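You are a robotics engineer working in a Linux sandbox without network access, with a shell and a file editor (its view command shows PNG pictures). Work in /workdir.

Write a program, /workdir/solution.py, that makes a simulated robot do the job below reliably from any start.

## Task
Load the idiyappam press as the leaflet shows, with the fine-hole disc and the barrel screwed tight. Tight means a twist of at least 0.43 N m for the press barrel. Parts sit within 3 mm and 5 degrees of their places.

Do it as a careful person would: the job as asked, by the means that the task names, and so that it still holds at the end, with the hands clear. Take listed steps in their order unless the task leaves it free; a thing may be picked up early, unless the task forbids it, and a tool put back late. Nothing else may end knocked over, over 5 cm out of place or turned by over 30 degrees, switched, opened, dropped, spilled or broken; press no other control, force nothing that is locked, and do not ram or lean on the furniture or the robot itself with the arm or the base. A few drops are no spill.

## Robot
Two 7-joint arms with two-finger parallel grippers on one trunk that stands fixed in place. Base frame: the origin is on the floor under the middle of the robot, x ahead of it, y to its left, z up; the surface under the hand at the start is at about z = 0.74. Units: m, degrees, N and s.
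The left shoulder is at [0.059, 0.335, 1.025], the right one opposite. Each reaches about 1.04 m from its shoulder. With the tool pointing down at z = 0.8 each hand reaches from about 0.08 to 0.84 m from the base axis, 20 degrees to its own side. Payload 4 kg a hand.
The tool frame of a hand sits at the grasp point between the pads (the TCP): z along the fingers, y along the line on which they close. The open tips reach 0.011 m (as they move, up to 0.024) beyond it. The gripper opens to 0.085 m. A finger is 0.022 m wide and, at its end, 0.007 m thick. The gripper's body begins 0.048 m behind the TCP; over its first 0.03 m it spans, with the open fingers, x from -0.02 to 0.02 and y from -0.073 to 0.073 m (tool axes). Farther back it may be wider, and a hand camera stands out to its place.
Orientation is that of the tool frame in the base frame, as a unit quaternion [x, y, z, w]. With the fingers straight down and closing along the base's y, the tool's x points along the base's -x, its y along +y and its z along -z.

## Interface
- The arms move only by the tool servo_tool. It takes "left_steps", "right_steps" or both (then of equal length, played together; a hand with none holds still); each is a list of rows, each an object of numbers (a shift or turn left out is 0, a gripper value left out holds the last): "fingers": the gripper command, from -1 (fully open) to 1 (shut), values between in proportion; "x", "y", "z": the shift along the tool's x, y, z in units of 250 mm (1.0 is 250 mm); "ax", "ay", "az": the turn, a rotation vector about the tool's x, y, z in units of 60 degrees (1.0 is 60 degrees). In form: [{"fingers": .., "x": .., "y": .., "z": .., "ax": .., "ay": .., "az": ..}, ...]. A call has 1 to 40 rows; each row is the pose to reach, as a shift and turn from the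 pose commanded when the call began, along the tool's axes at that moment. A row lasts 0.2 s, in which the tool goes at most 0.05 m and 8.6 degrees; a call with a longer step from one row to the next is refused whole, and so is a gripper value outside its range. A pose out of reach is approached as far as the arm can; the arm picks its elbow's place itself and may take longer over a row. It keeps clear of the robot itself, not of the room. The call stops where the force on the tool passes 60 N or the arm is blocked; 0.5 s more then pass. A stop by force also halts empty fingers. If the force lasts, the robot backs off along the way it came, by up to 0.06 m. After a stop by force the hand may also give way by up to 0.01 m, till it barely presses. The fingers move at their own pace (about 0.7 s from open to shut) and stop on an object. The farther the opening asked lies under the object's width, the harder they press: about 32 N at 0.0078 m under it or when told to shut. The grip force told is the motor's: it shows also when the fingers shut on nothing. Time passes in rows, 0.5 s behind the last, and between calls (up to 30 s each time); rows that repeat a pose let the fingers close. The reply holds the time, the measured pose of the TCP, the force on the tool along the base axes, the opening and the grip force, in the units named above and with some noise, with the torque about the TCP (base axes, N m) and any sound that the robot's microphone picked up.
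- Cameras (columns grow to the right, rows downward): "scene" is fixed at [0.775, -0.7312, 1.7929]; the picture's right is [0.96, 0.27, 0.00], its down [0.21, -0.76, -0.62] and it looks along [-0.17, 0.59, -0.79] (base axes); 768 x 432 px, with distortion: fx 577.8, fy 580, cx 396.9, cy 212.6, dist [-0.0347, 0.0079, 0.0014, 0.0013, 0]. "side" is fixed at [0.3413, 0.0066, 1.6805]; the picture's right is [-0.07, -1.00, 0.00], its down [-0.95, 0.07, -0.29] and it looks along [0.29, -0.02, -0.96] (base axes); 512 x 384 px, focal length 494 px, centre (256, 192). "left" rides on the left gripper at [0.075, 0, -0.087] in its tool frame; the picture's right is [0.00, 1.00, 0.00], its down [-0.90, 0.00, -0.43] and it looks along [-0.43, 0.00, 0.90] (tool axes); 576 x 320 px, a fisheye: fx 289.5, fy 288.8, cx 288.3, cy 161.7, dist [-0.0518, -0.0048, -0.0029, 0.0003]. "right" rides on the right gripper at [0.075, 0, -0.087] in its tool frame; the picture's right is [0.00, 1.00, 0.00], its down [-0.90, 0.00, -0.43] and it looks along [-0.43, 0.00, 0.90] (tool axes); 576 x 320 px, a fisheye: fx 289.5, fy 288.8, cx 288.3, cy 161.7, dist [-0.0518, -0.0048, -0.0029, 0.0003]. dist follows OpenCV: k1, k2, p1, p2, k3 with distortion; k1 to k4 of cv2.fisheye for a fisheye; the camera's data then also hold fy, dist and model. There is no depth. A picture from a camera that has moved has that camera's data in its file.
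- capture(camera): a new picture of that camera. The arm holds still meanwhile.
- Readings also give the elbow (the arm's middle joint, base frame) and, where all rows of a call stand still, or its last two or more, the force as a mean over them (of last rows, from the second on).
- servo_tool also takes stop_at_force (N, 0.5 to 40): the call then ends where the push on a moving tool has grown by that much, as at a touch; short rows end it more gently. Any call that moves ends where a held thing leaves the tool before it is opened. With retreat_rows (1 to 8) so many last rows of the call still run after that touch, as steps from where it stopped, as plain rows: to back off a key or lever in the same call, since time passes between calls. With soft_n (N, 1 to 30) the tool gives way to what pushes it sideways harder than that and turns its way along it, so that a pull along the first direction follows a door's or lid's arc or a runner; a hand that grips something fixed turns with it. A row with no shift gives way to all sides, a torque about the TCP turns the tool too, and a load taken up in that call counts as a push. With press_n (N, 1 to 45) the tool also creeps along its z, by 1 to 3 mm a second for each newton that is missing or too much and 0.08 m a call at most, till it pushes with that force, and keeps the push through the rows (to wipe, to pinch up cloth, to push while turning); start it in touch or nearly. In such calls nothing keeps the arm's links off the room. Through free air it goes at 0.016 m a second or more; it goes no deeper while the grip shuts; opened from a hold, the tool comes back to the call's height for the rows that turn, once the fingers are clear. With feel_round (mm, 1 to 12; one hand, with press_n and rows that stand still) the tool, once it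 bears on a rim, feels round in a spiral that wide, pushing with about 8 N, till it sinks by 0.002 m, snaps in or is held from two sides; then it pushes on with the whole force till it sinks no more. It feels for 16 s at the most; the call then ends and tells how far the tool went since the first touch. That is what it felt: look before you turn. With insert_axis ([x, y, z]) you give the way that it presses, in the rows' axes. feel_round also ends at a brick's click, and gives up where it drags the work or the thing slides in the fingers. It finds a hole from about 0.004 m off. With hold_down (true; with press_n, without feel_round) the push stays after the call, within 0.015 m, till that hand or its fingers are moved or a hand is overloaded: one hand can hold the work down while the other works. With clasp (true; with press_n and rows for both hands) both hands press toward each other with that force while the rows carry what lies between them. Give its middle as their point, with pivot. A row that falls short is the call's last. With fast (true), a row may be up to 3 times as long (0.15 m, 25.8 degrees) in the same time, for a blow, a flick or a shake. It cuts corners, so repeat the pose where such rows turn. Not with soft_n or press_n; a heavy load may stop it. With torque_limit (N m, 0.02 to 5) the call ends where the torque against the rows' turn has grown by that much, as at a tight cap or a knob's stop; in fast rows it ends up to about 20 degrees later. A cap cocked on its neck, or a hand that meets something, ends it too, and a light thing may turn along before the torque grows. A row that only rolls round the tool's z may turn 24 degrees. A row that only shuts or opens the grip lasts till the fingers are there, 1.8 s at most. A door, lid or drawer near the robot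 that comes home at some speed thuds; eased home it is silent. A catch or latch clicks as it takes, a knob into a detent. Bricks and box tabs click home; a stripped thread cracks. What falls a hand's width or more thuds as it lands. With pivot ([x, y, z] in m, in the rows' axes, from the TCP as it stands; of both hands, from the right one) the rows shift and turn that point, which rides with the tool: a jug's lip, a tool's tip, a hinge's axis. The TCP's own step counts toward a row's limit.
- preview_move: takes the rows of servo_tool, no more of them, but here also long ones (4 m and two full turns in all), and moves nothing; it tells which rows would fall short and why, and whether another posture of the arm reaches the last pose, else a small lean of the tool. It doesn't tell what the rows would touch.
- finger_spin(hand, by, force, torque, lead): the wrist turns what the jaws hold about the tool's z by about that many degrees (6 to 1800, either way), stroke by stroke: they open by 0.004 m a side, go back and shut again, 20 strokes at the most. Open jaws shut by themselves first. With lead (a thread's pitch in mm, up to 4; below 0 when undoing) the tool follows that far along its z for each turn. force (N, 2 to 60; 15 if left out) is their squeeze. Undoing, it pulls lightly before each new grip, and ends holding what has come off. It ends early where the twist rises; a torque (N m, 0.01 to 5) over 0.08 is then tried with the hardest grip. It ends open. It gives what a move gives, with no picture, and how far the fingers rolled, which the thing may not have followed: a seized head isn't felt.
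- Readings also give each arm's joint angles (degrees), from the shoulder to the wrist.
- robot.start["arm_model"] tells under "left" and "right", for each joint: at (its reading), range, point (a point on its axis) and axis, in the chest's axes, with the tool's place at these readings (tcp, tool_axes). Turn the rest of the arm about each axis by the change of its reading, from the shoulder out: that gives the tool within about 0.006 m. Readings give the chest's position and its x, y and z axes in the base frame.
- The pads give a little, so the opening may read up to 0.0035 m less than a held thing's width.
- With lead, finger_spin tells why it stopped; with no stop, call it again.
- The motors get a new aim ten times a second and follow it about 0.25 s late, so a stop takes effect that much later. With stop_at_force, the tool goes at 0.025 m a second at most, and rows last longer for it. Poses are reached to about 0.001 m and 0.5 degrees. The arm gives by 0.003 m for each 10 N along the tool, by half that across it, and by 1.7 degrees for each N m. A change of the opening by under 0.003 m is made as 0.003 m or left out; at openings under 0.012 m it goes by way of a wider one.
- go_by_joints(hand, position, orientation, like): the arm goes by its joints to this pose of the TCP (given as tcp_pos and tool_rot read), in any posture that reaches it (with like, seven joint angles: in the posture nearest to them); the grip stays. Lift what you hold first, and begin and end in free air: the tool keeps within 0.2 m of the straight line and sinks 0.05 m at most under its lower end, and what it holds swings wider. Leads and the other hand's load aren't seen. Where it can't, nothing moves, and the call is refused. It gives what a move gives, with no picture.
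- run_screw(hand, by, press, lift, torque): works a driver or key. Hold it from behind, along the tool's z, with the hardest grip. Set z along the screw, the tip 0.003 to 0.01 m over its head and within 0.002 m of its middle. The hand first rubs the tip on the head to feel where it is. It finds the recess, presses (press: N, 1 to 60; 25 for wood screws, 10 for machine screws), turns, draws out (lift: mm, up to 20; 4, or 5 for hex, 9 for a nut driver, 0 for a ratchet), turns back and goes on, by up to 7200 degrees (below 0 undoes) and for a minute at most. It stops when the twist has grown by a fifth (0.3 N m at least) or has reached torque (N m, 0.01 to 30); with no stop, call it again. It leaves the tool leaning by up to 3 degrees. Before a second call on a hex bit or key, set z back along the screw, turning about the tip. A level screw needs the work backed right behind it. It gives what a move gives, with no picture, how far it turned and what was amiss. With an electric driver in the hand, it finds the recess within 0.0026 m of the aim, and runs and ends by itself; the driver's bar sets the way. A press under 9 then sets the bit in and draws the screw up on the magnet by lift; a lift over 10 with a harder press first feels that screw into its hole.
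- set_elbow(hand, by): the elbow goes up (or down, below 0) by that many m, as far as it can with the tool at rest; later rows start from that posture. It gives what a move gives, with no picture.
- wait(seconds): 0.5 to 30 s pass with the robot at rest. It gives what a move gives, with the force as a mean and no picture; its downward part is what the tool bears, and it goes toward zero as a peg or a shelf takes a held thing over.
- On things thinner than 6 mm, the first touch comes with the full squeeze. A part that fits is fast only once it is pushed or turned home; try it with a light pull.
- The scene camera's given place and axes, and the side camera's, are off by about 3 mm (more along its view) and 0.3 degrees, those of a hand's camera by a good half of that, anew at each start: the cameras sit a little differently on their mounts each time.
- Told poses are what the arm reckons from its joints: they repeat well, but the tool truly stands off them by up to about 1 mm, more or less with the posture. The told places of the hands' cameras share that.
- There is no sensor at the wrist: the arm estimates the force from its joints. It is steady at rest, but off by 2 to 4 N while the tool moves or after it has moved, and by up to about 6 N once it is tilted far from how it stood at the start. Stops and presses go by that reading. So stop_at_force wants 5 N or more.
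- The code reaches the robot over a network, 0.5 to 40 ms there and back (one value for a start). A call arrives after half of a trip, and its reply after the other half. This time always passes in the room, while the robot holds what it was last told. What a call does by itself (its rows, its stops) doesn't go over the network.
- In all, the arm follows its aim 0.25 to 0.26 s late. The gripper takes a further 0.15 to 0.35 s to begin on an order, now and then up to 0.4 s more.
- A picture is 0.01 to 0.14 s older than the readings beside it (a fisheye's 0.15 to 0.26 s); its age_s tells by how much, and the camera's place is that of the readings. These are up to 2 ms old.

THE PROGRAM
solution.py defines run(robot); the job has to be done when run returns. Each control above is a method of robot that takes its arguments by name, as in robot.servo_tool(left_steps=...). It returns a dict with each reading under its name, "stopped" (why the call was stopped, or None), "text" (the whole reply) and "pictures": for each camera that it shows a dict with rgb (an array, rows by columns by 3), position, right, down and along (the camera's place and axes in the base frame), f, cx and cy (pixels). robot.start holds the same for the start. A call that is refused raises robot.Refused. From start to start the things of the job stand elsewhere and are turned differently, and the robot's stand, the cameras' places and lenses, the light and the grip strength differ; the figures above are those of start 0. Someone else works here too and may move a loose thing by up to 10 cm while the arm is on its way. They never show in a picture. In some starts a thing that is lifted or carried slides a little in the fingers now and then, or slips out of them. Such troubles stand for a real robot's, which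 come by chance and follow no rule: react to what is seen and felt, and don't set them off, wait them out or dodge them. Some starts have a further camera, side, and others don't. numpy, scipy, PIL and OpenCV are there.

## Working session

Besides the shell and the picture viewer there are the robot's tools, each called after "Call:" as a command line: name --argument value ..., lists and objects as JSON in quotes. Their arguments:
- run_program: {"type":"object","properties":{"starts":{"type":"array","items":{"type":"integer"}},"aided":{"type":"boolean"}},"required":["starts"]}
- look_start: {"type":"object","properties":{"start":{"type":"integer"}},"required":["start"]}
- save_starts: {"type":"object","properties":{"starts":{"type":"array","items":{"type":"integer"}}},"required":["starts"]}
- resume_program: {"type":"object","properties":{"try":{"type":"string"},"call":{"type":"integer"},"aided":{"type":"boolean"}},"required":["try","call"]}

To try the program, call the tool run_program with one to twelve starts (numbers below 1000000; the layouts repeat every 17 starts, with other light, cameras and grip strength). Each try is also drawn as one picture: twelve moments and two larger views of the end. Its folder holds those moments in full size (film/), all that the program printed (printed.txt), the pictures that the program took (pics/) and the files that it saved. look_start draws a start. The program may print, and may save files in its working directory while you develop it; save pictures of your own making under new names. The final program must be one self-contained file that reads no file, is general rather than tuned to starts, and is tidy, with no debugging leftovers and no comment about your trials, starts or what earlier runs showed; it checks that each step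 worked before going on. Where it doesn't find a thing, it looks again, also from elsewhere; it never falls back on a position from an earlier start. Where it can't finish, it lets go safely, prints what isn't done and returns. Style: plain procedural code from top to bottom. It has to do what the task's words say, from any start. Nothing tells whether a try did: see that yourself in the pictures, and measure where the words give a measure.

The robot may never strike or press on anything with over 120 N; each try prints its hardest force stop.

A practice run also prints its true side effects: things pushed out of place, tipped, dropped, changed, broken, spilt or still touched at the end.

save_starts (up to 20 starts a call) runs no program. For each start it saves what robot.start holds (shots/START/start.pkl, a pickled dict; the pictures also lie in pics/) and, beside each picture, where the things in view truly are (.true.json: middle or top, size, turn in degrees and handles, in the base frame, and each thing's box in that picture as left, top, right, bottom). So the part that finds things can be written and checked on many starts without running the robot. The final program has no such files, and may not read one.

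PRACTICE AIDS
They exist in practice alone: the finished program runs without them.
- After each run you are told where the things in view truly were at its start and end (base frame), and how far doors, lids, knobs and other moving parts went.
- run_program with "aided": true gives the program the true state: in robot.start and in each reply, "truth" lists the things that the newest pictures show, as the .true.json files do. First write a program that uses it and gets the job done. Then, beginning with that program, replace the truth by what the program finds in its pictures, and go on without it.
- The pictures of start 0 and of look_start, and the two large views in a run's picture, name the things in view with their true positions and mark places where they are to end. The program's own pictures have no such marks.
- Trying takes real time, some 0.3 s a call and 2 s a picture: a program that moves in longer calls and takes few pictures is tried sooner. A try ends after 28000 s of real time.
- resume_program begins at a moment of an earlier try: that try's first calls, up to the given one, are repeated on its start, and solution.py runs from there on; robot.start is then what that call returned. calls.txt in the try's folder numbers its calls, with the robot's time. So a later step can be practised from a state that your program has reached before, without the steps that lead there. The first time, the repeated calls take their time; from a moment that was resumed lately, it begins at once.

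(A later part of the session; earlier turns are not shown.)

```bash
cd /workdir/dev; wc -l src/*.py; cat src/job.py
```

```text
   183 src/aided1.py
   179 src/aided2.py
    24 src/exp.py
    12 src/exp2.py
    49 src/hooks.py
   108 src/hooks2.py
   821 src/job.py
   621 src/job_035.py
   824 src/job_040.py
   135 src/motion.py
   194 src/vision.py
   191 src/vision_038.py
   193 src/vision_040.py
  3534 total

# ---------------------------------------------------------------- finding the parts

STANDING = np.eye(3)
LYING = np.array([[0.0, 0, 1], [1, 0, 0], [0, 1, 0]])
FLOORS = {'ring': (TABLE,), 'disc': (0.756, 0.743), 'barrel': (0.743,), 'dough': (0.743,), 'plunger': (0.743,), 'press': (0.747,)}
SURVEY = ((0.50, 0.12, 1.00), (0.63, 0.22, 1.04), (0.55, 0.28, 1.08), (0.60, 0.12, 1.10))
SEEN = 0.68


def look(hand):
    picture = dict(now['robot'].capture(camera=hand)['pictures'][hand])
    tool = measured(hand)
    picture['axes'] = np.array([picture['right'], picture['down'], picture['along']], float).T
    picture['position'] = picture['position'] + axes_of(tool) @ now['mount'][hand]
    if hand not in now['table colour']:
        strip = np.stack(np.meshgrid(np.linspace(0.42, 0.47, 8), np.linspace(-0.1, 0.2, 30) * SIDE[hand], [TABLE]), -1)
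        u, v = (w.round().astype(int).ravel() for w in project(picture, strip))
        height, width = picture['rgb'].shape[:2]
        now['table colour'][hand] = np.median(picture['rgb'][v.clip(0, height - 1), u.clip(0, width - 1)], 0)
    return prepare(picture, now['table colour'][hand], tool, float(reading(hand, 'finger_gap')))


def centre_of(part):
    return now['place'][part][0]


def tilt_of(part):
    return np.degrees(np.arccos(np.clip(now['place'][part][1][2, 2], -1, 1)))


def handles_of(part):
    return bearing(now['place'][part][1][:2, 0])


def top_of(part):
    return surface(part, *now['place'][part])[:, 2].max()


def foot_of(part):
    centre, axes = now['place'][part]
    return centre - axes[:, 2] * SHAPE[part]['height'] / 2


def stances(part):
    """The ways in which the part may rest, each as the height of its middle and its axes."""
    shape = SHAPE[part]
    ways = [(floor + shape['height'] / 2, STANDING) for floor in FLOORS[part]]
    if part in ('barrel', 'dough', 'plunger'):
        ways += [(0.742 + shape['side'], turned(yaw) @ LYING) for yaw in range(0, 180 if part == 'dough' else 360, 15)]
    return ways


def fallen(part):
    """Whether the part is off its feet: a roll on its side, or the disc askew or down on the table or tray."""
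    if part == 'disc':
        return tilt_of(part) > 7 or centre_of(part)[2] < 0.7505
    return tilt_of(part) > 45


def fine_disc(pictures, discs, close):
    """Of the discs seen, the one with the fine holes, as a list of one or none; the others are noted as spares."""
    def holes(disc):
        doubts = sum(np.linalg.norm((disc[1] - plain)[:2]) < 0.02 for plain in now['plain'])
        return np.mean([fine_holes(picture, *disc[1:]) for picture in pictures]) - (0 if close else 0.1 * doubts)
    best = max(discs, key=holes)
    if holes(best) < (0.17 if close else 0.1):
        now['plain'] += [best[1]] if close else []
        return []
    others = now['spares'] + [centre for score, centre, _ in discs if score > 0.85]
    now['spares'] = [centre for centre in others if np.linalg.norm((centre - best[1])[:2]) > 0.02]
    now['plain'] += now['spares'] if close else []
    return [best]


def recognise(pictures, part, reach, ways=None, rise=0.003):
    """Update the part's place from the pictures; tell whether it was seen within reach of its last place."""
    last_centre, last_axes = now['place'][part]
    ways = ways or [(last_centre[2], last_axes)]
    others = [centre_of(other)[:2] for other in now['place'] if other not in (part, 'ring') and reach > 0.05]
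    tip = 5 if part == 'disc' and len(pictures) == 2 and (len(ways) > 1 or fallen(part)) else 0
    rise = 0.0005 if part == 'dough' else rise
    found = []
    for _, centre, axes in search(pictures, part, ways, last_centre, reach)[:8]:
        twist = 5 if 'handle' in SHAPE[part] or axes[2, 2] < 0.5 else 0
        centre, axes = fit(pictures, part, centre, axes, slack((0.01, 0.01, rise), (tip, tip, twist)))
        score = match(pictures, part, centre, axes)
        if score > SEEN and all(np.linalg.norm(centre[:2] - xy) > 0.02 for xy in others):
            found.append((score, centre, axes))
    if found and part == 'disc':
        found = fine_disc(pictures, found, reach < 0.05)
    if found:
        now['place'][part] = max(found, key=lambda item: item[0])[1:]
        now['pictures'] = pictures
    return bool(found)


def bare_places(pictures, radius):
    """Places within the hands' reach where the pictures show nothing but table this far round."""
    places = np.stack(np.meshgrid(np.arange(0.39, 0.7, 0.02), np.arange(-0.34, 0.35, 0.02)), -1).reshape(-1, 2)
    patch = np.vstack([circle(share * radius, TABLE, 20) for share in (0.3, 0.65, 1)])
    values = np.array([colours_at(picture, np.c_[places, np.zeros(len(places))][:, None] + patch) for picture in pictures])
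    clear = values[..., CLEAR] > 0.5
    other = clear & ((np.abs(values[..., GOLD]) > 0.25) | (np.abs(values[..., WHITE]) > 0.55))
    return places[np.mean(other.any(0) | ~clear.any(0), 1) < 0.04]


def survey():
    """Find all the parts and the free room on the table."""
    pictures, parts = [], ('plunger', 'barrel', 'dough', 'ring', 'disc')
    for hand in SIDE:
        take_posture(hand, pose_of((0.52, 0.17 * SIDE[hand]), 1.0, 0))
    for x, y, z in SURVEY:
        for hand in SIDE:
            move(hand, pose_of((x, y * SIDE[hand]), z, 0), gap=OPEN)
            pictures.append(look(hand))
        for part in parts:
            if len(pictures) >= 4 and part not in now['place']:
                now['place'][part] = np.array([0.6, 0.0, TABLE]), STANDING
                if not recognise(pictures[-4:], part, 0.45, stances(part)[:1]):
                    del now['place'][part]
        if len(now['place']) == len(parts):
            now['bare'] = bare_places(pictures[:4], 0.04)
            return
    raise RuntimeError('not found: ' + ', '.join(part for part in parts if part not in now['place']))


def hunt(hand, part):
    """Look round the part's last place from several sides."""
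    last = centre_of(part)
    pictures = []
    for dx, dy, z, reach in ((0.02, -0.03, 0.97, 0), (-0.02, 0.06, 1.0, 0.14), (0.04, -0.06, 1.02, 0.2),
                             (-0.08, 0.0, 1.05, 0.3), (0.0, 0.12, 1.08, 0.4), (0.0, -0.12, 1.08, 0.4)):
        xy = np.clip(last[0] + dx, 0.45, 0.66), last[1] + dy
        travel(hand, pose_of(xy, z, 10 * SIDE[hand]))
        pictures = pictures[-1:] + [look(hand)]
        if reach and recognise(pictures, part, reach, stances(part)):
            return
    raise RuntimeError(f'the {part} is not to be found')


def view(hand, part, yaw, gap=None, aside=(0.0, 0.0)):
    """Take a picture from where the camera looks nearly straight down on the part."""
    xy = centre_of(part)[:2] + 0.035 * heading(yaw) + aside
    travel(hand, pose_of(xy, max(0.885, top_of(part) + 0.05), yaw), gap)
    return look(hand)


def find(hand, part, yaw=None, gap=None):
    for _ in range(4):
        picture = view(hand, part, grasp_pose(hand, part)[3] if yaw is None else yaw, gap)
        if recognise([picture], part, 0.015):
            return picture
        hunt(hand, part)
    raise RuntimeError(f'the {part} cannot be made out')


def calibrate(hand, yaws):
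    """Work out how the hand's camera sits on its mount from views of the ring out of opposite directions."""
    make_way(hand)
    for _ in range(3):
        find(hand, 'ring', yaws[0], OPEN)
        centre = np.r_[centre_of('ring')[:2], TABLE + 0.011]
        rows, places = [], []
        for yaw, aside in ((yaws[0], 0.06), (yaws[0], -0.06), (yaws[1], 0.06), (yaws[1], -0.06)):
            travel(hand, pose_of(centre[:2] + 0.03 * heading(yaw) + aside * heading(yaw + 90), 0.83, yaw), height=0.83)
            picture = look(hand)
            seen = fit([picture], 'ring', centre, STANDING, slack((0.01, 0.01, 0)), (8, 6, 4, 3, 2, 1.5, 1.2, 1.2))[0]
            sight = seen - picture['position']
            onto_table = np.eye(3)[:2] - np.outer(sight[:2] / sight[2], UP)
            rows.append(np.hstack([np.eye(2), -onto_table @ axes_of(measured(hand))]))
            places.append(seen[:2])
        solution = np.linalg.lstsq(np.vstack(rows), np.concatenate(places), rcond=None)[0]
        if np.abs(np.vstack(rows) @ solution - np.concatenate(places)).max() < 0.001:
            now['mount'][hand] = now['mount'][hand] + solution[2:]
            now['place']['ring'] = np.r_[solution[:2], centre[2]], STANDING
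            return
    raise RuntimeError(f'the {hand} camera cannot be checked')


# ---------------------------------------------------------------- keeping clear of things

GRIP = {
    'ring': dict(depth=-0.0015, open=OPEN, shut=0.0, width=0.058, yaw=30, hand=None),
    'disc': dict(depth=-0.0165, open=0.070, shut=0.044, width=0.049, yaw=80, hand='left'),
    'barrel': dict(depth=0.017, open=0.080, shut=0.0, width=0.050, yaw=60, hand='left'),
    'dough': dict(depth=0.0075, open=0.045, shut=None, width=0.0344, yaw=30, hand='right'),
    'plunger': dict(depth=0.017, open=0.075, shut=0.0, width=0.042, yaw=60, hand='right'),
}
HANDLE_OFFSET = 32
CARRY_HEIGHT = 0.764


def surface(part, centre, axes):
    shape = SHAPE[part]
    heights = np.linspace(-0.5, 0.5, 2 + int(shape['height'] / 0.02)) * shape['height']
    points = [circle(shape['side'], z, 16) for z in heights]
    if 'handle' in shape:
        points += [circle(0.006, x, 4)[:, ::-1] + shape['handle'] * UP for x in np.linspace(-0.075, 0.075, 16)]
    return centre + np.vstack(points) @ axes.T


def obstacles(*left_out):
    clouds = [surface(part, *place) for part, place in now['place'].items() if part not in left_out]
    return np.vstack(clouds + [surface('disc', spare, STANDING) for spare in now['spares']] + [np.zeros((1, 3))])


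def room(pose, gap, points, held=None):
    """Least distance of the points from the hand coming down to this pose, and from the part that it carries."""
    x, y, z = ((points - pose[:3]) @ axes_of(pose)).T
    y, tip = np.abs(y), tip_length(gap)
    boxes = ((0.0, 0.011, gap / 2 + 0.012, tip), (0.0, 0.02, gap / 2 + 0.033, tip - 0.042),
             (0.0, 0.022, 0.064 + gap / 9, -0.048), (0.03, 0.07, 0.04, -0.065))
    least = min(np.linalg.norm(np.maximum([np.abs(x - middle) - half_x, y - half_y, z - end], 0), axis=0).min()
                for middle, half_x, half_y, end in boxes)
    if held:
        offset, frame = now['held']
        x, y, z = ((points - pose[:3] - axes_of(pose) @ offset) @ axes_of(pose) @ frame).T
        least = min(least, np.hypot(x, y).min() - SHAPE[held]['side'])
        if 'handle' in SHAPE[held]:
            beyond = [np.abs(x) - 0.075, np.abs(y) - 0.006, SHAPE[held]['handle'] - 0.03 - z]
            least = min(least, np.linalg.norm(np.maximum(beyond, 0), axis=0).min())
    return least


def towards_free_room(xy):
    offsets = now['bare'] - xy
    return np.exp(-np.linalg.norm(offsets, axis=1) / 0.02) @ unit(offsets)


def grasp_pose(hand, part, near_yaw=None):
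    """The way of taking the part that leaves the hand most room."""
    centre, axes = now['place'][part]
    grip, shape = GRIP[part], SHAPE[part]
    wanted = grip['yaw'] * SIDE[hand] if near_yaw is None else near_yaw
    middle = np.clip(centre[2], 0.766, 0.770) if part == 'dough' else centre[2]
    if tilt_of(part) > 7 and fallen(part):
        yaws = bearing(-axes[:2, 2]) + np.arange(-720, 721, 360 if 'handle' in shape else 180)
        poses = [pose_of(centre[:2] + 0.006 * (unit(axes[:2, 2]) if part == 'disc' else -heading(yaw)), 0.771, yaw)
                 for yaw in yaws if -30 <= yaw * SIDE[hand] <= 330]
    else:
        yaws = wanted + np.arange(-180, 181, 10)
        if fallen(part) and near_yaw is None:
            yaws = bearing(towards_free_room(centre[:2])) + 45 * now['misses'] + np.arange(-720, 721, 180)
        if 'handle' in shape:
            yaws = handles_of(part) + np.add.outer(np.arange(-540, 541, 180), [-HANDLE_OFFSET, HANDLE_OFFSET]).ravel()
        poses = [pose_of(centre, middle + shape['height'] / 2 - grip['depth'], yaw) for yaw in yaws if 0 <= yaw * SIDE[hand] <= 290]
    points = obstacles(part)
    weight = 0.00005 if near_yaw is None else 0.0002
    return max((in_reach(hand, pose) for pose in poses),
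               key=lambda pose: min(room(pose, grip['open'], points), 0.018) - weight * abs(pose[3] - wanted))


def travel(hand, goal, gap=None, height=0.885):
    """Go up, across and down to the goal."""
    start = now['aim'][hand]
    height = max([height] + [top_of(part) + 0.045 for part in now['place'] if top_of(part) > 0.87])
    height += 0.075 if now['held'] else 0
    if start[2] < height - 0.002:
        move(hand, in_reach(hand, pose_of(start, height, start[3])))
    tuck_elbow(hand)
    for _ in range(3):
        turn = goal[3] - now['aim'][hand][3]
        if abs(turn) > 60 and not np.any(now['aim'][hand][4:].round()):
            glide(hand, shifted(hand, dyaw=np.clip(turn, -120, 120)), spin=110)
            tuck_elbow(hand)
    if goal[2] < height:
        glide(hand, in_reach(hand, pose_of(goal, height, goal[3])), gap=gap)
    move(hand, in_reach(hand, goal), gap=gap)


def parked(hand):
    return pose_of((0.42, 0.32 * SIDE[hand]), 0.98, 30 * SIDE[hand])


def make_way(hand):
    """Take the other hand out of this one's way."""
    other = 'right' if hand == 'left' else 'left'
    if np.linalg.norm((now['aim'][other] - parked(other))[:3]) > 0.01:
        travel(other, parked(other))


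def hand_for(part):
    y = centre_of(part)[1]
    hand = GRIP[part]['hand']
    if hand is None or y * SIDE[hand] < -0.12:
        hand = 'left' if y > 0 else 'right'
    make_way(hand)
    return hand


# ---------------------------------------------------------------- picking and carrying

SWING_YAW = {'left': 50, 'right': -80}


def set_dough_gap(hand, wanted):
    """Set the fingers a little under the dough's width, so that they slide on to it without squeezing."""
    order = wanted
    for attempt in range(14):
        fingers(hand, 0.044 + 0.0007 * (attempt % 8))
        gap = fingers(hand, order)
        if abs(gap - wanted) < 0.00056 and abs(fingers(hand, gap + 0.001) - gap) < 0.0003:
            return True
        order += np.clip(0.4 * (wanted - gap), -0.0004, 0.0004)
    return False


def slide_on_dough(hand, pose):
    """Go down over the dough in short steps; where it resists, come up again and widen the fingers."""
    start = now['aim'][hand].copy()
    for wider in (0.0, 0.0005):
        if not set_dough_gap(hand, GRIP['dough']['width'] + wider):
            continue
        free = []
        for step in np.linspace(start, pose, 10)[1:]:
            glide(hand, step, 0.008)
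            force = reading(hand, 'contact_force')[2]
            free += [force][len(free) > 1:]
            if force - np.mean(free) > 5.5:
< truncated lines 336-485 >
...speed):
    """Go down to the goal or until the tool bears on something."""
    for _ in range(2):
        before = reading(hand, 'contact_force')[2]
        if glide(hand, goal, speed, stop_at_force=5) or reading(hand, 'contact_force')[2] > before + 3:
            break


def lower(hand, part, xy, z, speed=0.01):
    """Lower the held part until it touches or its foot is at z; give the height that the foot has come to."""
    goal = holding_pose(hand, part, xy, z, now['aim'][hand][3])
    touch_down(hand, goal, speed)
    return z + measured(hand)[2] - goal[2]


def release(hand, gap, rise=0.045):
    fingers(hand, gap)
    now['held'] = None
    move(hand, in_reach(hand, shifted(hand, rise)), 0.06)


def free_place(hand, part):
    """The nearest level place with room for the held part and the hand."""
    places = list(now['bare']) + ([] if now['source'] is None else [now['source']])
    points, yaw = obstacles(part), now['aim'][hand][3]
    for xy in sorted(places, key=lambda xy: np.linalg.norm(xy - foot_of(part)[:2])):
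        if room(holding_pose(hand, part, xy, TABLE, yaw), GRIP[part]['width'] + 0.016, points, part) > 0.008:
            return xy
    return foot_of(part)[:2]


def put_down(hand, part):
    """Stand the part down, if the fingers still have it, and let go."""
    if now['held']:
        now['grip'] = now['held']
        xy = free_place(hand, part)
        if np.linalg.norm(xy - foot_of(part)[:2]) > 0.008:
            carry(hand, part, xy, now['aim'][hand][3])
    if now['held']:
        foot = foot_of(part)
        move(hand, holding_pose(hand, part, foot[:2], min(foot[2] + 0.002, CARRY_HEIGHT), now['aim'][hand][3]), 0.03)
        lower(hand, part, foot[:2], TABLE - 0.002 if part != 'dough' else TABLE + 0.001, 0.015)
    now['place'][part] = np.r_[now['aim'][hand][:2], FLOORS[part][-1] + SHAPE[part]['height'] / 2], turned(handles_of(part))
    release(hand, GRIP[part]['width'] + 0.016)


def sideways(xy, z, yaw, lean, back=0.0):
    """A pose with the fingers swung up toward the level, the camera above them."""
    return pose_of(xy + back * heading(yaw), z, yaw, -lean * heading(yaw))


def stand_up(hand, part):
    """Swing the hand over with the part that it has taken lying, and set that on its foot."""
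    points, yaw = obstacles(part), SWING_YAW[hand]
    places = [np.array([x, y * SIDE[hand]]) for x in (0.41, 0.44) for y in (0.14, 0.16, 0.18)]
    xy = max(places, key=lambda xy: min(room(sideways(xy, 0.78, yaw, 80, -0.03), OPEN, points), 0.04) - 0.1 * abs(xy[1]))
    now['place'][part] = np.r_[xy, TABLE + SHAPE[part]['height'] / 2], STANDING
    move(hand, in_reach(hand, pose_of(now['aim'][hand], 0.9, now['aim'][hand][3])), 0.08)
    travel(hand, pose_of(xy, 0.9, yaw))
    for z, lean in ((0.88, 45), (0.86, 65), (centre_of(part)[2] + 0.035, 80)):
        move(hand, sideways(xy, z, yaw, lean), 0.06)
        tuck_elbow(hand)
    touch_down(hand, sideways(xy, centre_of(part)[2] + 0.009, yaw, 80), 0.015)
    fingers(hand, GRIP[part]['width'] + 0.025)
    for z, lean in ((now['aim'][hand][2] + 0.005, 80), (0.88, 45), (0.9, 0)):
        move(hand, sideways(xy, z, yaw, lean, 0.06), 0.05)


# ---------------------------------------------------------------- putting one part into another

def yaw_over(hand, part, target):
    if part != 'plunger':
        return GRIP[part]['yaw'] * SIDE[hand]
    own = bearing((DOWN @ now['held'][1])[:2, 0])
    return nearest(handles_of(target) - own, 90 * SIDE[hand], 180)


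def bring_over(hand, part, target):
    """Bring the held part's foot just over the target's mouth."""
    for _ in range(3):
        centre = centre_of(target)
        mouth = top_of(target) + (0.011 if part == 'disc' else 0.008)
        yaw = yaw_over(hand, part, target)
        beside = centre[:2] + (0.105 if target == 'press' else 0.085) * heading(yaw)
        if not (carry(hand, part, beside, yaw) and shift_held(hand, part, beside, mouth, yaw)
                and shift_held(hand, part, centre[:2] + 0.055 * heading(yaw), mouth, yaw)):
            return False
        if recognise(now['pictures'], target, 0.012, rise=0.0):
            return move(hand, holding_pose(hand, part, centre_of(target), mouth, yaw_over(hand, part, target)), 0.05)
        hunt(hand, target)
        now['place'][target] = np.r_[centre_of(target)[:2], centre[2]], now['place'][target][1]
        if not still_held(hand, part):
            return False
    return False


def insert(hand, part, target, deepest, deep_enough):
    """Lower the held part into the target; where it lands on the rim, measure again and try a little aside."""
    for attempt in range(4):
        if not bring_over(hand, part, target):
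            return False
        above = now['aim'][hand].copy()
        for aside in [np.zeros(3)] + (list(circle(0.001 * (1 + attempt / 2), 0, 6)) if attempt else []):
            move(hand, above + np.r_[aside, 0, 0, 0], 0.03)
            if lower(hand, part, centre_of(target)[:2] + aside[:2], deepest, 0.005 if part == 'disc' else 0.01) < deep_enough:
                return True
            move(hand, pose_of(now['aim'][hand], above[2], above[3], above[4:]), 0.03)
        if not still_held(hand, part):
            return False
    return False


def load(part, target, deepest, deep_enough, is_in):
    """Put the part into the target and see that it is there; give the hand that did it."""
    for _ in range(6):
        hand = hand_for(part)
        pick(hand, part)
        if insert(hand, part, target, deepest, deep_enough):
            glide(hand, shifted(hand, 0.001))
            now['place'][part] = np.r_[centre_of(target)[:2], deepest + SHAPE[part]['height'] / 2], turned(handles_of(part))
            release(hand, GRIP[part]['width'] + (0.018 if 'handle' in SHAPE[part] else 0.008))
        else:
            put_down(hand, part)
        if np.linalg.norm((centre_of(part) - centre_of(target))[:2]) < 0.04 and is_in(hand):
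            return hand
        hunt(hand, part)
    raise RuntimeError(f'the {part} does not go into the {target}')


def disc_is_in(hand):
    picture = find(hand, 'ring', GRIP['disc']['yaw'] * SIDE[hand])
    seat = np.r_[centre_of('ring')[:2], TABLE + 0.005]
    now['place']['ring'] = np.r_[seat[:2], TABLE + 0.011], STANDING
    return np.median(colours_at(picture, seat + circle(0.01, 0, 24))[..., GOLD]) > 0.4 and fine_holes(picture, seat, STANDING) > 0.15


def dough_is_in(hand):
    picture = view(hand, 'press', now['aim'][hand][3])
    top = np.r_[centre_of('press')[:2], TABLE + 0.058]
    values = colours_at(picture, top + circle(0.006, 0, 24))
    return np.median(values[..., WHITE]) > -0.16 and np.median(values[..., GOLD]) < 0.55


def stands_in(hand, part, target, z):
    """Whether the part stands in the target's middle with its own middle at this height."""
    last = now['place'][part]
    now['place'][part] = np.r_[centre_of(target)[:2], z], last[1]
    across = heading(handles_of(part) + 90)
    pictures = [view(hand, part, now['aim'][hand][3], aside=side * 0.07 * across) for side in (-1, 1)]
    if recognise(pictures, part, 0.008):
        off = centre_of(part) - np.r_[centre_of(target)[:2], z]
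        if np.linalg.norm(off[:2]) < 0.004 and abs(off[2]) < 0.0055:
            return True
    now['place'][part] = last
    return False


# ---------------------------------------------------------------- screwing the barrel down

SCREW_OFFSET = 48
SIDEWAYS_JOINTS = (0, 35, 0, 125, 90, -60, -15)
SEATED = TABLE + 0.0535


def grip_barrel(depth):
    """Take the barrel's top with the left hand, the fingers just behind its handles."""
    for _ in range(4):
        yaw = nearest(handles_of('press') - SCREW_OFFSET, 200, 180)
        travel('left', pose_of(centre_of('press'), 0.88, yaw), 0.07, height=0.88)
        if not recognise([look('left')], 'press', 0.015, rise=0.0):
            z = centre_of('press')[2]
            hunt('left', 'press')
            centre_of('press')[2] = z
            continue
        yaw = nearest(handles_of('press') - SCREW_OFFSET, yaw, 180)
        move('left', pose_of(centre_of('press'), 0.87, yaw))
        if move('left', pose_of(centre_of('press'), top_of('press') - depth, yaw), stop_at_force=10):
            if abs(fingers('left', 0) - GRIP['barrel']['width']) < 0.003:
                return
        release('left', 0.07)
    raise RuntimeError('the barrel cannot be gripped for screwing')


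def let_go_of_barrel(z):
    tool = measured('left')
    play('left', [shifted('left', 0.005)] * 4, 0.066)
    now['place']['press'] = np.r_[tool[:2], z], turned(tool[3] + SCREW_OFFSET)
    move('left', pose_of(tool, 0.88, tool[3]), 0.1)


def run_down(least):
    """Turn the barrel down its thread by at least so many degrees, pressing so that the table holds the ring."""
    total = 0.0
    for _ in range(10):
        grip_barrel(0.028)
        turn = now['aim']['left'][3] - 90
        glide('left', shifted('left', dyaw=-turn), spin=60, press_n=20)
        total += turn
        sunk = measured('left')[2] - 0.017
        let_go_of_barrel(np.clip(sunk, SEATED, SEATED + 0.007))
        if total > least and sunk < SEATED + 0.0018:
            return


def turn_tight():
    """Turn the gripped barrel in small steps; give the greatest twist that was held."""
    twists = []
    play('left', [shifted('left')] * 6, press_n=20)
    for _ in range(14):
        play('left', [shifted('left', dyaw=-2.0)] * 3, press_n=20)
        twists.append(reading('left', 'moment')[2])
        if len(twists) > 1 and np.mean(twists[-2:]) > 0.85:
            break
    glide('left', shifted('left', dyaw=2.0 * max(twists[-1], 0)))
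    return np.convolve(twists, [0.5, 0.5], 'valid').max()


def tighten(spot):
    """Hold the ring with the right hand and turn the barrel with the left; give the twist reached."""
    grip_barrel(0.019)
    xy = now['aim']['left'][:2] if np.linalg.norm(now['aim']['left'][:2] - spot) < 0.03 else spot
    move('left', pose_of(xy, now['aim']['left'][2], 266), 0.04)
    ring = measured('left')[:2]
    approach = [sideways(ring, z, -100, 65, back) for z, back in ((0.95, 0.2), (0.8, 0.09), (0.763, 0.05))]
    fingers('right', OPEN)
    take_posture('right', approach[0], SIDEWAYS_JOINTS)
    move('right', approach[1])
    move('right', approach[2], 0.05)
    twist = 0.0
    if move('right', sideways(ring, 0.762, -100, 65, 0.005), stop_at_force=10) and fingers('right', 0) > 0.054:
        twist = turn_tight()
    let_go_of_barrel(SEATED)
    fingers('right', OPEN)
    move('right', approach[2], 0.05)
    move('right', approach[1])
    move('right', approach[0])
    take_posture('right', parked('right'))
    return twist


# ---------------------------------------------------------------- the steps of the leaflet

def work_spot():
    """A bare piece of the table that both hands reach well."""
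    places = [np.array([0.45, y]) for y in np.linspace(-0.04, 0.04, 5)]
    return max(places, key=lambda xy: np.sum(np.linalg.norm(now['bare'] - xy, axis=1) < 0.045) - 50 * abs(xy[1]))


def set_ring():
    spot = work_spot()
    for _ in range(6):
        if np.linalg.norm(centre_of('ring')[:2] - spot) < 0.015:
            return
        hand = hand_for('ring')
        pick(hand, 'ring')
        if carry(hand, 'ring', spot, now['aim'][hand][3]):
            lower(hand, 'ring', spot, TABLE - 0.003)
            now['place']['ring'] = np.r_[spot, TABLE + 0.011], STANDING
            release(hand, OPEN)
        else:
            put_down(hand, 'ring')
        find(hand, 'ring', now['aim'][hand][3])
    raise RuntimeError('the ring does not get to the work place')


def check_cameras():
    calibrate('right', (-210, -30))
    calibrate('left', (260, 80))
    set_ring()


def load_disc():
    load('disc', 'ring', TABLE + 0.02, TABLE + 0.03, disc_is_in)
    del now['place']['disc']
    set_ring()


def load_barrel():
    load('barrel', 'ring', TABLE + 0.006, TABLE + 0.016, lambda hand: stands_in(hand, 'barrel', 'ring', TABLE + 0.0595))
    centre, axes = now['place'].pop('barrel')
    now['place']['press'] = np.r_[centre[:2], TABLE + 0.0595], axes
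    del now['place']['ring']


def screw_barrel():
    make_way('left')
    for degrees, enough in ((1170, 0.65), (170, 0.6), (340, 0.52)):
        run_down(degrees)
        if tighten(work_spot()) > enough:
            return
    raise RuntimeError('the barrel does not get tight')


def load_dough():
    load('dough', 'press', TABLE + 0.078, TABLE + 0.096, dough_is_in)
    del now['place']['dough']


def plunger_is_in(hand):
    return stands_in(hand, 'plunger', 'press', TABLE + 0.1065)


def load_plunger():
    """Rest the plunger on the dough and turn its handles into line with the barrel's."""
    hand = load('plunger', 'press', TABLE + 0.0595, TABLE + 0.07, plunger_is_in)
    for _ in range(4):
        now['place']['press'] = fit(now['pictures'], 'press', *now['place']['press'], slack((0.001, 0.001, 0), (0, 0, 2)))
        askew = nearest(handles_of('press') - handles_of('plunger'), 0, 180)
        if abs(askew) < 2:
            return
        pose = grasp_pose(hand, 'plunger', now['aim'][hand][3])
        travel(hand, pose_of(pose, top_of('plunger') + 0.03, pose[3]), GRIP['plunger']['open'], top_of('plunger') + 0.03)
        if close_on(hand, 'plunger', pose):
            glide(hand, shifted(hand, 0.001, askew))
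            now['place']['plunger'] = centre_of('plunger'), turned(handles_of('plunger') + askew)
        release(hand, 0.06)
        if not plunger_is_in(hand):
            break
    raise RuntimeError("the plunger does not rest in line with the barrel's handles")


def clear_hands():
    """Let go of everything and take both hands away."""
    if now['held']:
        put_down(*now['holder'])
    for hand in sorted(now['aim'], key=lambda hand: -now['aim'][hand][2]):
        pose = now['aim'][hand]
        if pose[2] < 0.86:
            fingers(hand, min(reading(hand, 'finger_gap') + 0.016, OPEN))
            move(hand, pose - np.r_[0.06 * axes_of(pose)[:, 2], 0, 0, 0], 0.05)
        travel(hand, parked(hand))


STEPS = (('finding the parts', survey), ('setting out the ring', set_ring), ('checking the cameras', check_cameras),
         ('laying the fine-hole disc in the ring', load_disc), ('setting the barrel in the ring', load_barrel),
         ('screwing the barrel tight', screw_barrel), ('putting in the dough', load_dough),
         ('resting the plunger on the dough', load_plunger))


def run(robot):
    now.update(robot=robot, reply=robot.start, aim={}, place={}, spares=[], plain=[], misses=0, held=None,
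               mount={hand: np.zeros(3) for hand in SIDE})
    now['table colour'] = {}
    for number, (_, step) in enumerate(STEPS):
        try:
            step()
        except (RuntimeError, robot.Refused) as reason:
            print(f'Stopped: {reason}. Not done: ' + '; '.join(name for name, _ in STEPS[number:]) + '.')
            break
    else:
        print('The press is loaded.')
    clear_hands()
```

```bash
cd /workdir/dev; cat src/motion.py; cat src/hooks2.py; cat build.sh
```

```text
import numpy as np
import cv2
from scipy.spatial.transform import Rotation

DOWN = np.diag([-1.0, 1.0, -1.0])
SHOULDER = {'left': np.array([0.059, 0.335, 1.025]), 'right': np.array([0.059, -0.335, 1.025])}
SIDE = {'left': 1, 'right': -1}
WRIST_TO_TCP = 0.3095
REACH = 0.722
OPEN = 0.085
now = {'aim': {}}


def heading(degrees):
    return np.array([np.cos(np.radians(degrees)), np.sin(np.radians(degrees))])


def bearing(v):
    return np.degrees(np.arctan2(v[1], v[0]))


def nearest(angle, wanted, period=360.0):
    return wanted + (angle - wanted + period / 2) % period - period / 2


def pose_of(xy, z, yaw, lean=(0.0, 0.0)):
    return np.array([xy[0], xy[1], z, yaw, lean[0], lean[1]], float)


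def axes_of(pose):
    lean = Rotation.from_rotvec([pose[5], -pose[4], 0.0], degrees=True)
    return (lean * Rotation.from_euler('z', pose[3], degrees=True)).as_matrix() @ DOWN


def reading(hand, name):
    return np.array(now['reply'][hand + '_' + name], float)


def measured(hand):
    axes = Rotation.from_quat(reading(hand, 'tool_rot')).as_matrix()
    out = axes[:2, 2]
    lean = np.degrees(np.arctan2(np.linalg.norm(out), -axes[2, 2])) * out / (np.linalg.norm(out) + 1e-12)
    flat = axes_of(pose_of((0, 0), 0, 0, lean)) @ DOWN
    yaw = bearing((flat.T @ axes @ DOWN)[:2, 0])
    place = reading(hand, 'tcp_pos')
    return pose_of(place, place[2], nearest(yaw, now['aim'][hand][3]), lean)


def tip_length(gap):
    return np.sqrt(0.057 ** 2 - (gap / 2 - 0.0055) ** 2) - 0.0324


def in_reach(hand, pose, way=None):
    pose = pose.copy()
    out = pose[:2] - SHOULDER[hand][:2]
    way = out / np.linalg.norm(out) if way is None else way * np.sign(way @ out)
    for _ in range(70):
        if np.linalg.norm(pose[:3] - WRIST_TO_TCP * axes_of(pose)[:, 2] - SHOULDER[hand]) < REACH:
            break
        pose[4:] += 0.5 * way
    return pose


def play(hand, poses, gap=None, **options):
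    start = now['aim'][hand]
    back = axes_of(start).T
    rows = []
    for pose in poses:
        if np.allclose(pose[4:], start[4:]):
            turn = np.array([0.0, 0.0, start[3] - pose[3]])
        else:
            turn = Rotation.from_matrix(back @ axes_of(pose)).as_rotvec(degrees=True)
        values = np.r_[back @ (pose[:3] - start[:3]) / 0.25, turn / 60]
        rows.append(dict(zip(('x', 'y', 'z', 'ax', 'ay', 'az'), values.tolist())))
        if gap is not None:
            rows[-1]['fingers'] = float(np.clip(1 - 2 * gap / OPEN, -1, 1))
    now['reply'] = now['robot'].servo_tool(**{hand + '_steps': rows}, **options)
    now['aim'][hand] = poses[-1].copy()
    if now['reply']['stopped']:
        now['aim'][hand] = measured(hand)
    return not now['reply']['stopped']


def glide(hand, goal, speed=0.2, gap=None, spin=40.0, **options):
    start = now['aim'][hand].copy()
    change = goal - start
    if not np.allclose(change[[0, 1, 2, 4, 5]], 0):
        spin = min(spin, 40.0)
    seconds = max(np.linalg.norm(change[:3]) / speed, (abs(change[3]) + np.linalg.norm(change[4:])) / spin)
    count = max(1, int(np.ceil(seconds / 0.2)))
    poses = [start + change * (i + 1) / count for i in range(count)] + [goal]
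    most = 40 if np.allclose(change[4:], 0) else 20
    for first in range(0, len(poses), most):
        if not play(hand, poses[first:first + most], gap, **options):
            return False
    return True


def move(hand, goal, speed=0.2, gap=None, **options):
    for _ in range(3):
        if not glide(hand, goal, speed, gap, **options):
            return False
        actual = measured(hand)
        if np.linalg.norm((actual - goal)[:3]) < 0.0016 and np.abs(actual - goal)[3:].max() < 1.2:
            return True
        now['aim'][hand] = actual
    return np.linalg.norm((actual - goal)[:3]) < 0.004


def shifted(hand, dz=0.0, dyaw=0.0):
    return now['aim'][hand] + [0, 0, dz, dyaw, 0, 0]


def fingers(hand, gap):
    play(hand, [now['aim'][hand]] * 3, gap)
    return float(reading(hand, 'finger_gap'))


def rest(seconds=0.5):
    now['reply'] = now['robot'].wait(seconds=seconds)


def tuck_elbow(hand):
    """Bring the elbow back up where turning the wrist has swung it out."""
    out = now['aim'][hand][:2] - SHOULDER[hand][:2]
    if (reading(hand, 'elbow') - SHOULDER[hand])[:2] @ heading(bearing(out) + 90 * SIDE[hand]) > 0.08:
        now['reply'] = now['robot'].set_elbow(hand=hand, by=0.3)


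def take_posture(hand, pose, like=(-13, 31, -49, 82, 23, 79, 143)):
    now['reply'] = now['robot'].go_by_joints(
        hand=hand, position=pose[:3].tolist(), like=list(like),
        orientation=Rotation.from_matrix(axes_of(pose)).as_quat().tolist())
    now['aim'][hand] = pose.copy()
    now['aim'][hand] = measured(hand)

# ---------------------------------------------------------------- development hooks
import pickle, sys, traceback
np.set_printoptions(suppress=True, linewidth=250, precision=4)
DATA, TRUTH, FULL, LOUD = [], {}, [], []
NAMES = {'press ring': 'ring', 'fine-hole disc': 'disc', 'press barrel': 'barrel', 'dough roll': 'dough', 'press plunger': 'plunger'}
_play, _look, _run, _print = play, look, run, print
def _log(loud, *a):
    FULL.append(' '.join(map(str, a)))
    if loud: _print(*a)
def print(*a): _log(True, *a)
def _truth(r):
    out = {NAMES.get(t['name'], t['name']): t for t in r.get('truth') or []}
    TRUTH.update(out); return out
def _stack(n=2):
    f = sys._getframe(n); out = []
    while f and f.f_code.co_name not in ('job', 'run'):
        if f.f_code.co_name not in ('glide', 'move', '<genexpr>', 'g'): out.append(f.f_code.co_name)
        f = f.f_back
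    return '<'.join(out[:4])
def play(hand, poses, gap=None, **options):
    ok = _play(hand, poses, gap, **options)
    r = now['reply']; _truth(r); m = measured(hand)
    snd = [l for l in r['text'].split('\n') if l and not l.startswith(('clock', 'left_', 'right_', 'chest', 'left joints', 'right joints', 'stopped', 'hardest press', 'stops so far'))]
    if snd or (r['stopped'] and 'as was asked' not in r['stopped']):
        LOUD.append(1)
        if len(LOUD) < 7: _print('!%.0f' % r['clock'], hand[0], _stack(), (r['stopped'] or '')[:70], str(snd)[:90])
    _log(False, '  %6.1f' % r['clock'], hand[0].upper(), _stack(), poses[-1][:3], np.round(poses[-1][3:], 1), 'err', np.round((m - poses[-1])[:3] * 1000, 1), np.round((m - poses[-1])[3:], 1),
          'gap', r[hand + '_finger_gap'], r[hand + '_grip_force'], 'F', r[hand + '_contact_force'], 'Mz', r[hand + '_moment'][2], 'E', np.round(r[hand + '_elbow'], 2), np.round(r[hand + '_joint angles']).astype(int), options or '', ('STOP ' + r['stopped'][:110]) if r['stopped'] else '', snd or '')
    return ok
class _Robot:
    def __init__(self, robot): self.robot = robot; self.calls = 0
    def __getattr__(self, name):
        a = getattr(self.robot, name)
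        if not callable(a) or name == 'Refused': return a
        def g(**kw):
            r = a(**kw); self.calls += 1; self.last = _truth(r); return r
        return g
def look(hand):
    pic = _look(hand)
    d = {k: v for k, v in pic.items() if k not in ('rgb', 'colours')}
    d['png'] = cv2.imencode('.png', np.ascontiguousarray(pic['rgb'][:, :, ::-1]))[1]
    d.update(truth=now['robot'].last, all_truth=dict(TRUTH), hand=hand, tag=_stack(), pose=measured(hand), gap=float(reading(hand, 'finger_gap')), clock=now['reply']['clock'],
             T=now['table colour'][hand], mount=now['mount'][hand], grip=now.get('grip'), call=now['robot'].calls, state=pickle.dumps({k: v for k, v in now.items() if k not in ('robot', 'reply', 'pictures')}))
    DATA.append(d); _log(False, 'PIC', len(DATA) - 1, 'call', now['robot'].calls, d['tag'])
    return pic
def _err(part, centre, axes, hand=None):
    t = TRUTH.get('barrel' if part == 'press' else part)
    tilt = np.degrees(np.arccos(min(1, axes[2, 2])))
    if not t: return '%s yaw %.1f tilt %.1f' % (centre, bearing(axes[:2, 0]), tilt)
    h = SHAPE[part]['height'] / 2
    return '%s err %s foot err %s yaw err %.1f tilt %.1f/%s' % (centre, np.round((centre - t['centre']) * 1000, 1), np.round((centre - axes[:, 2] * h - t['centre'])[:2] * 1000, 1), nearest(bearing(axes[:2, 0]) - t['yaw'], 0, 180) * ('handle' in SHAPE[part]), tilt, t['tilt'])
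_still_held, _recognise, _lower, _calibrate, _let_go = still_held, recognise, lower, calibrate, let_go_of_barrel
def still_held(hand, part):
    ok = _still_held(hand, part)
    if now['held']:
        c, a = now['place'][part]
        _log(not ok, 'HELD', len(DATA) - 1, part, ok, _err(part, c, a), 'm %.2f' % match(now['pictures'], part, c, a), 'off', np.round(now['held'][0] * 1000, 1))
    else:
        _log(True, 'LOST', len(DATA) - 1, part, 'gap', reading(hand, 'finger_gap'), {k: TRUTH.get(part, {}).get(k) for k in ('centre', 'tilt')})
    return ok
def recognise(pictures, part, reach, *a, **k):
    ok = _recognise(pictures, part, reach, *a, **k)
    c, ax = now['place'][part]
    _log(False, 'SEEN' if ok else 'UNSEEN', len(DATA) - 1, part, reach, _err(part, c, ax), 'm %.2f' % match(pictures, part, c, ax), _stack())
    return ok
def lower(hand, part, *a, **k):
    z = _lower(hand, part, *a, **k); _log(False, 'LOWERED', part, round(z, 4)); return z
def calibrate(hand, *a):
    _calibrate(hand, *a); _log(False, 'CALIBRATE', hand, now['mount'][hand] * 1000, _err('ring', *now['place']['ring']))
_tighten = tighten
def tighten(*a):
    t = _tighten(*a); _log(True, 'TWIST', np.round(t, 2)); return t
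_stands_in, _dough_is_in, _turn_tight = stands_in, dough_is_in, turn_tight
def stands_in(hand, part, target, z):
    ok = _stands_in(hand, part, target, z); _log(not ok, 'STANDS', part, ok, _err(part, *now['place'][part])); return ok
def dough_is_in(hand):
    ok = _dough_is_in(hand); _log(not ok, 'DOUGHIN', len(DATA) - 1, ok); return ok
def _loud(f):
    def g(*a, **k):
        _log(True, '%6.1f' % now['reply']['clock'], 'call', now['robot'].calls, f.__name__, *[x for x in a if isinstance(x, str)], 'from', _stack())
        return f(*a, **k)
    return g
hunt, put_down = _loud(hunt), _loud(put_down)
for _n in ('stand_up', 'pinch_up_disc'):
    if _n in globals(): globals()[_n] = _loud(globals()[_n])
def run(robot):
    _truth(robot.start)
    try:
        (globals().get('experiment') or _run)(_Robot(robot))
    except Exception as e:
        _log(True, traceback.format_exc()[-900:])
    _log(True, 'END %.0f s, %d calls, %d pictures' % (now['reply']['clock'], now['robot'].calls, len(DATA)))
    open('full.txt', 'w').write('\n'.join(FULL) + '\n')
    pickle.dump(DATA, open('data.pkl', 'wb'))

def resume_state(robot, hands):
    now.update(robot=robot, reply=robot.start, place={}, spares=[], plain=[], misses=0, held=None, mount={hand: np.zeros(3) for hand in SIDE})
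    now['table colour'] = {}
    for hand, yaw in hands.items():
        now['aim'][hand] = pose_of((0, 0), 0, yaw)
        now['aim'][hand] = measured(hand)
def resume(robot, run, pic):
    now.update(pickle.loads(pickle.load(open('/workdir/runs/%s/data.pkl' % run, 'rb'))[pic]['state']))
    now.update(robot=robot, reply=robot.start, pictures=[])
def truth_now(*parts):
    now['robot'].capture(camera='scene')
    return [(p, TRUTH[p]['centre'], TRUTH[p]['yaw'], TRUTH[p]['tilt']) for p in parts if p in TRUTH]
#!/bin/bash
cd /workdir/dev/src; cat motion.py vision.py job.py hooks2.py $@ > /workdir/solution.py; python -m pyflakes /workdir/solution.py 2>/dev/null | head; python -c "exec(open('/workdir/solution.py').read())"
```

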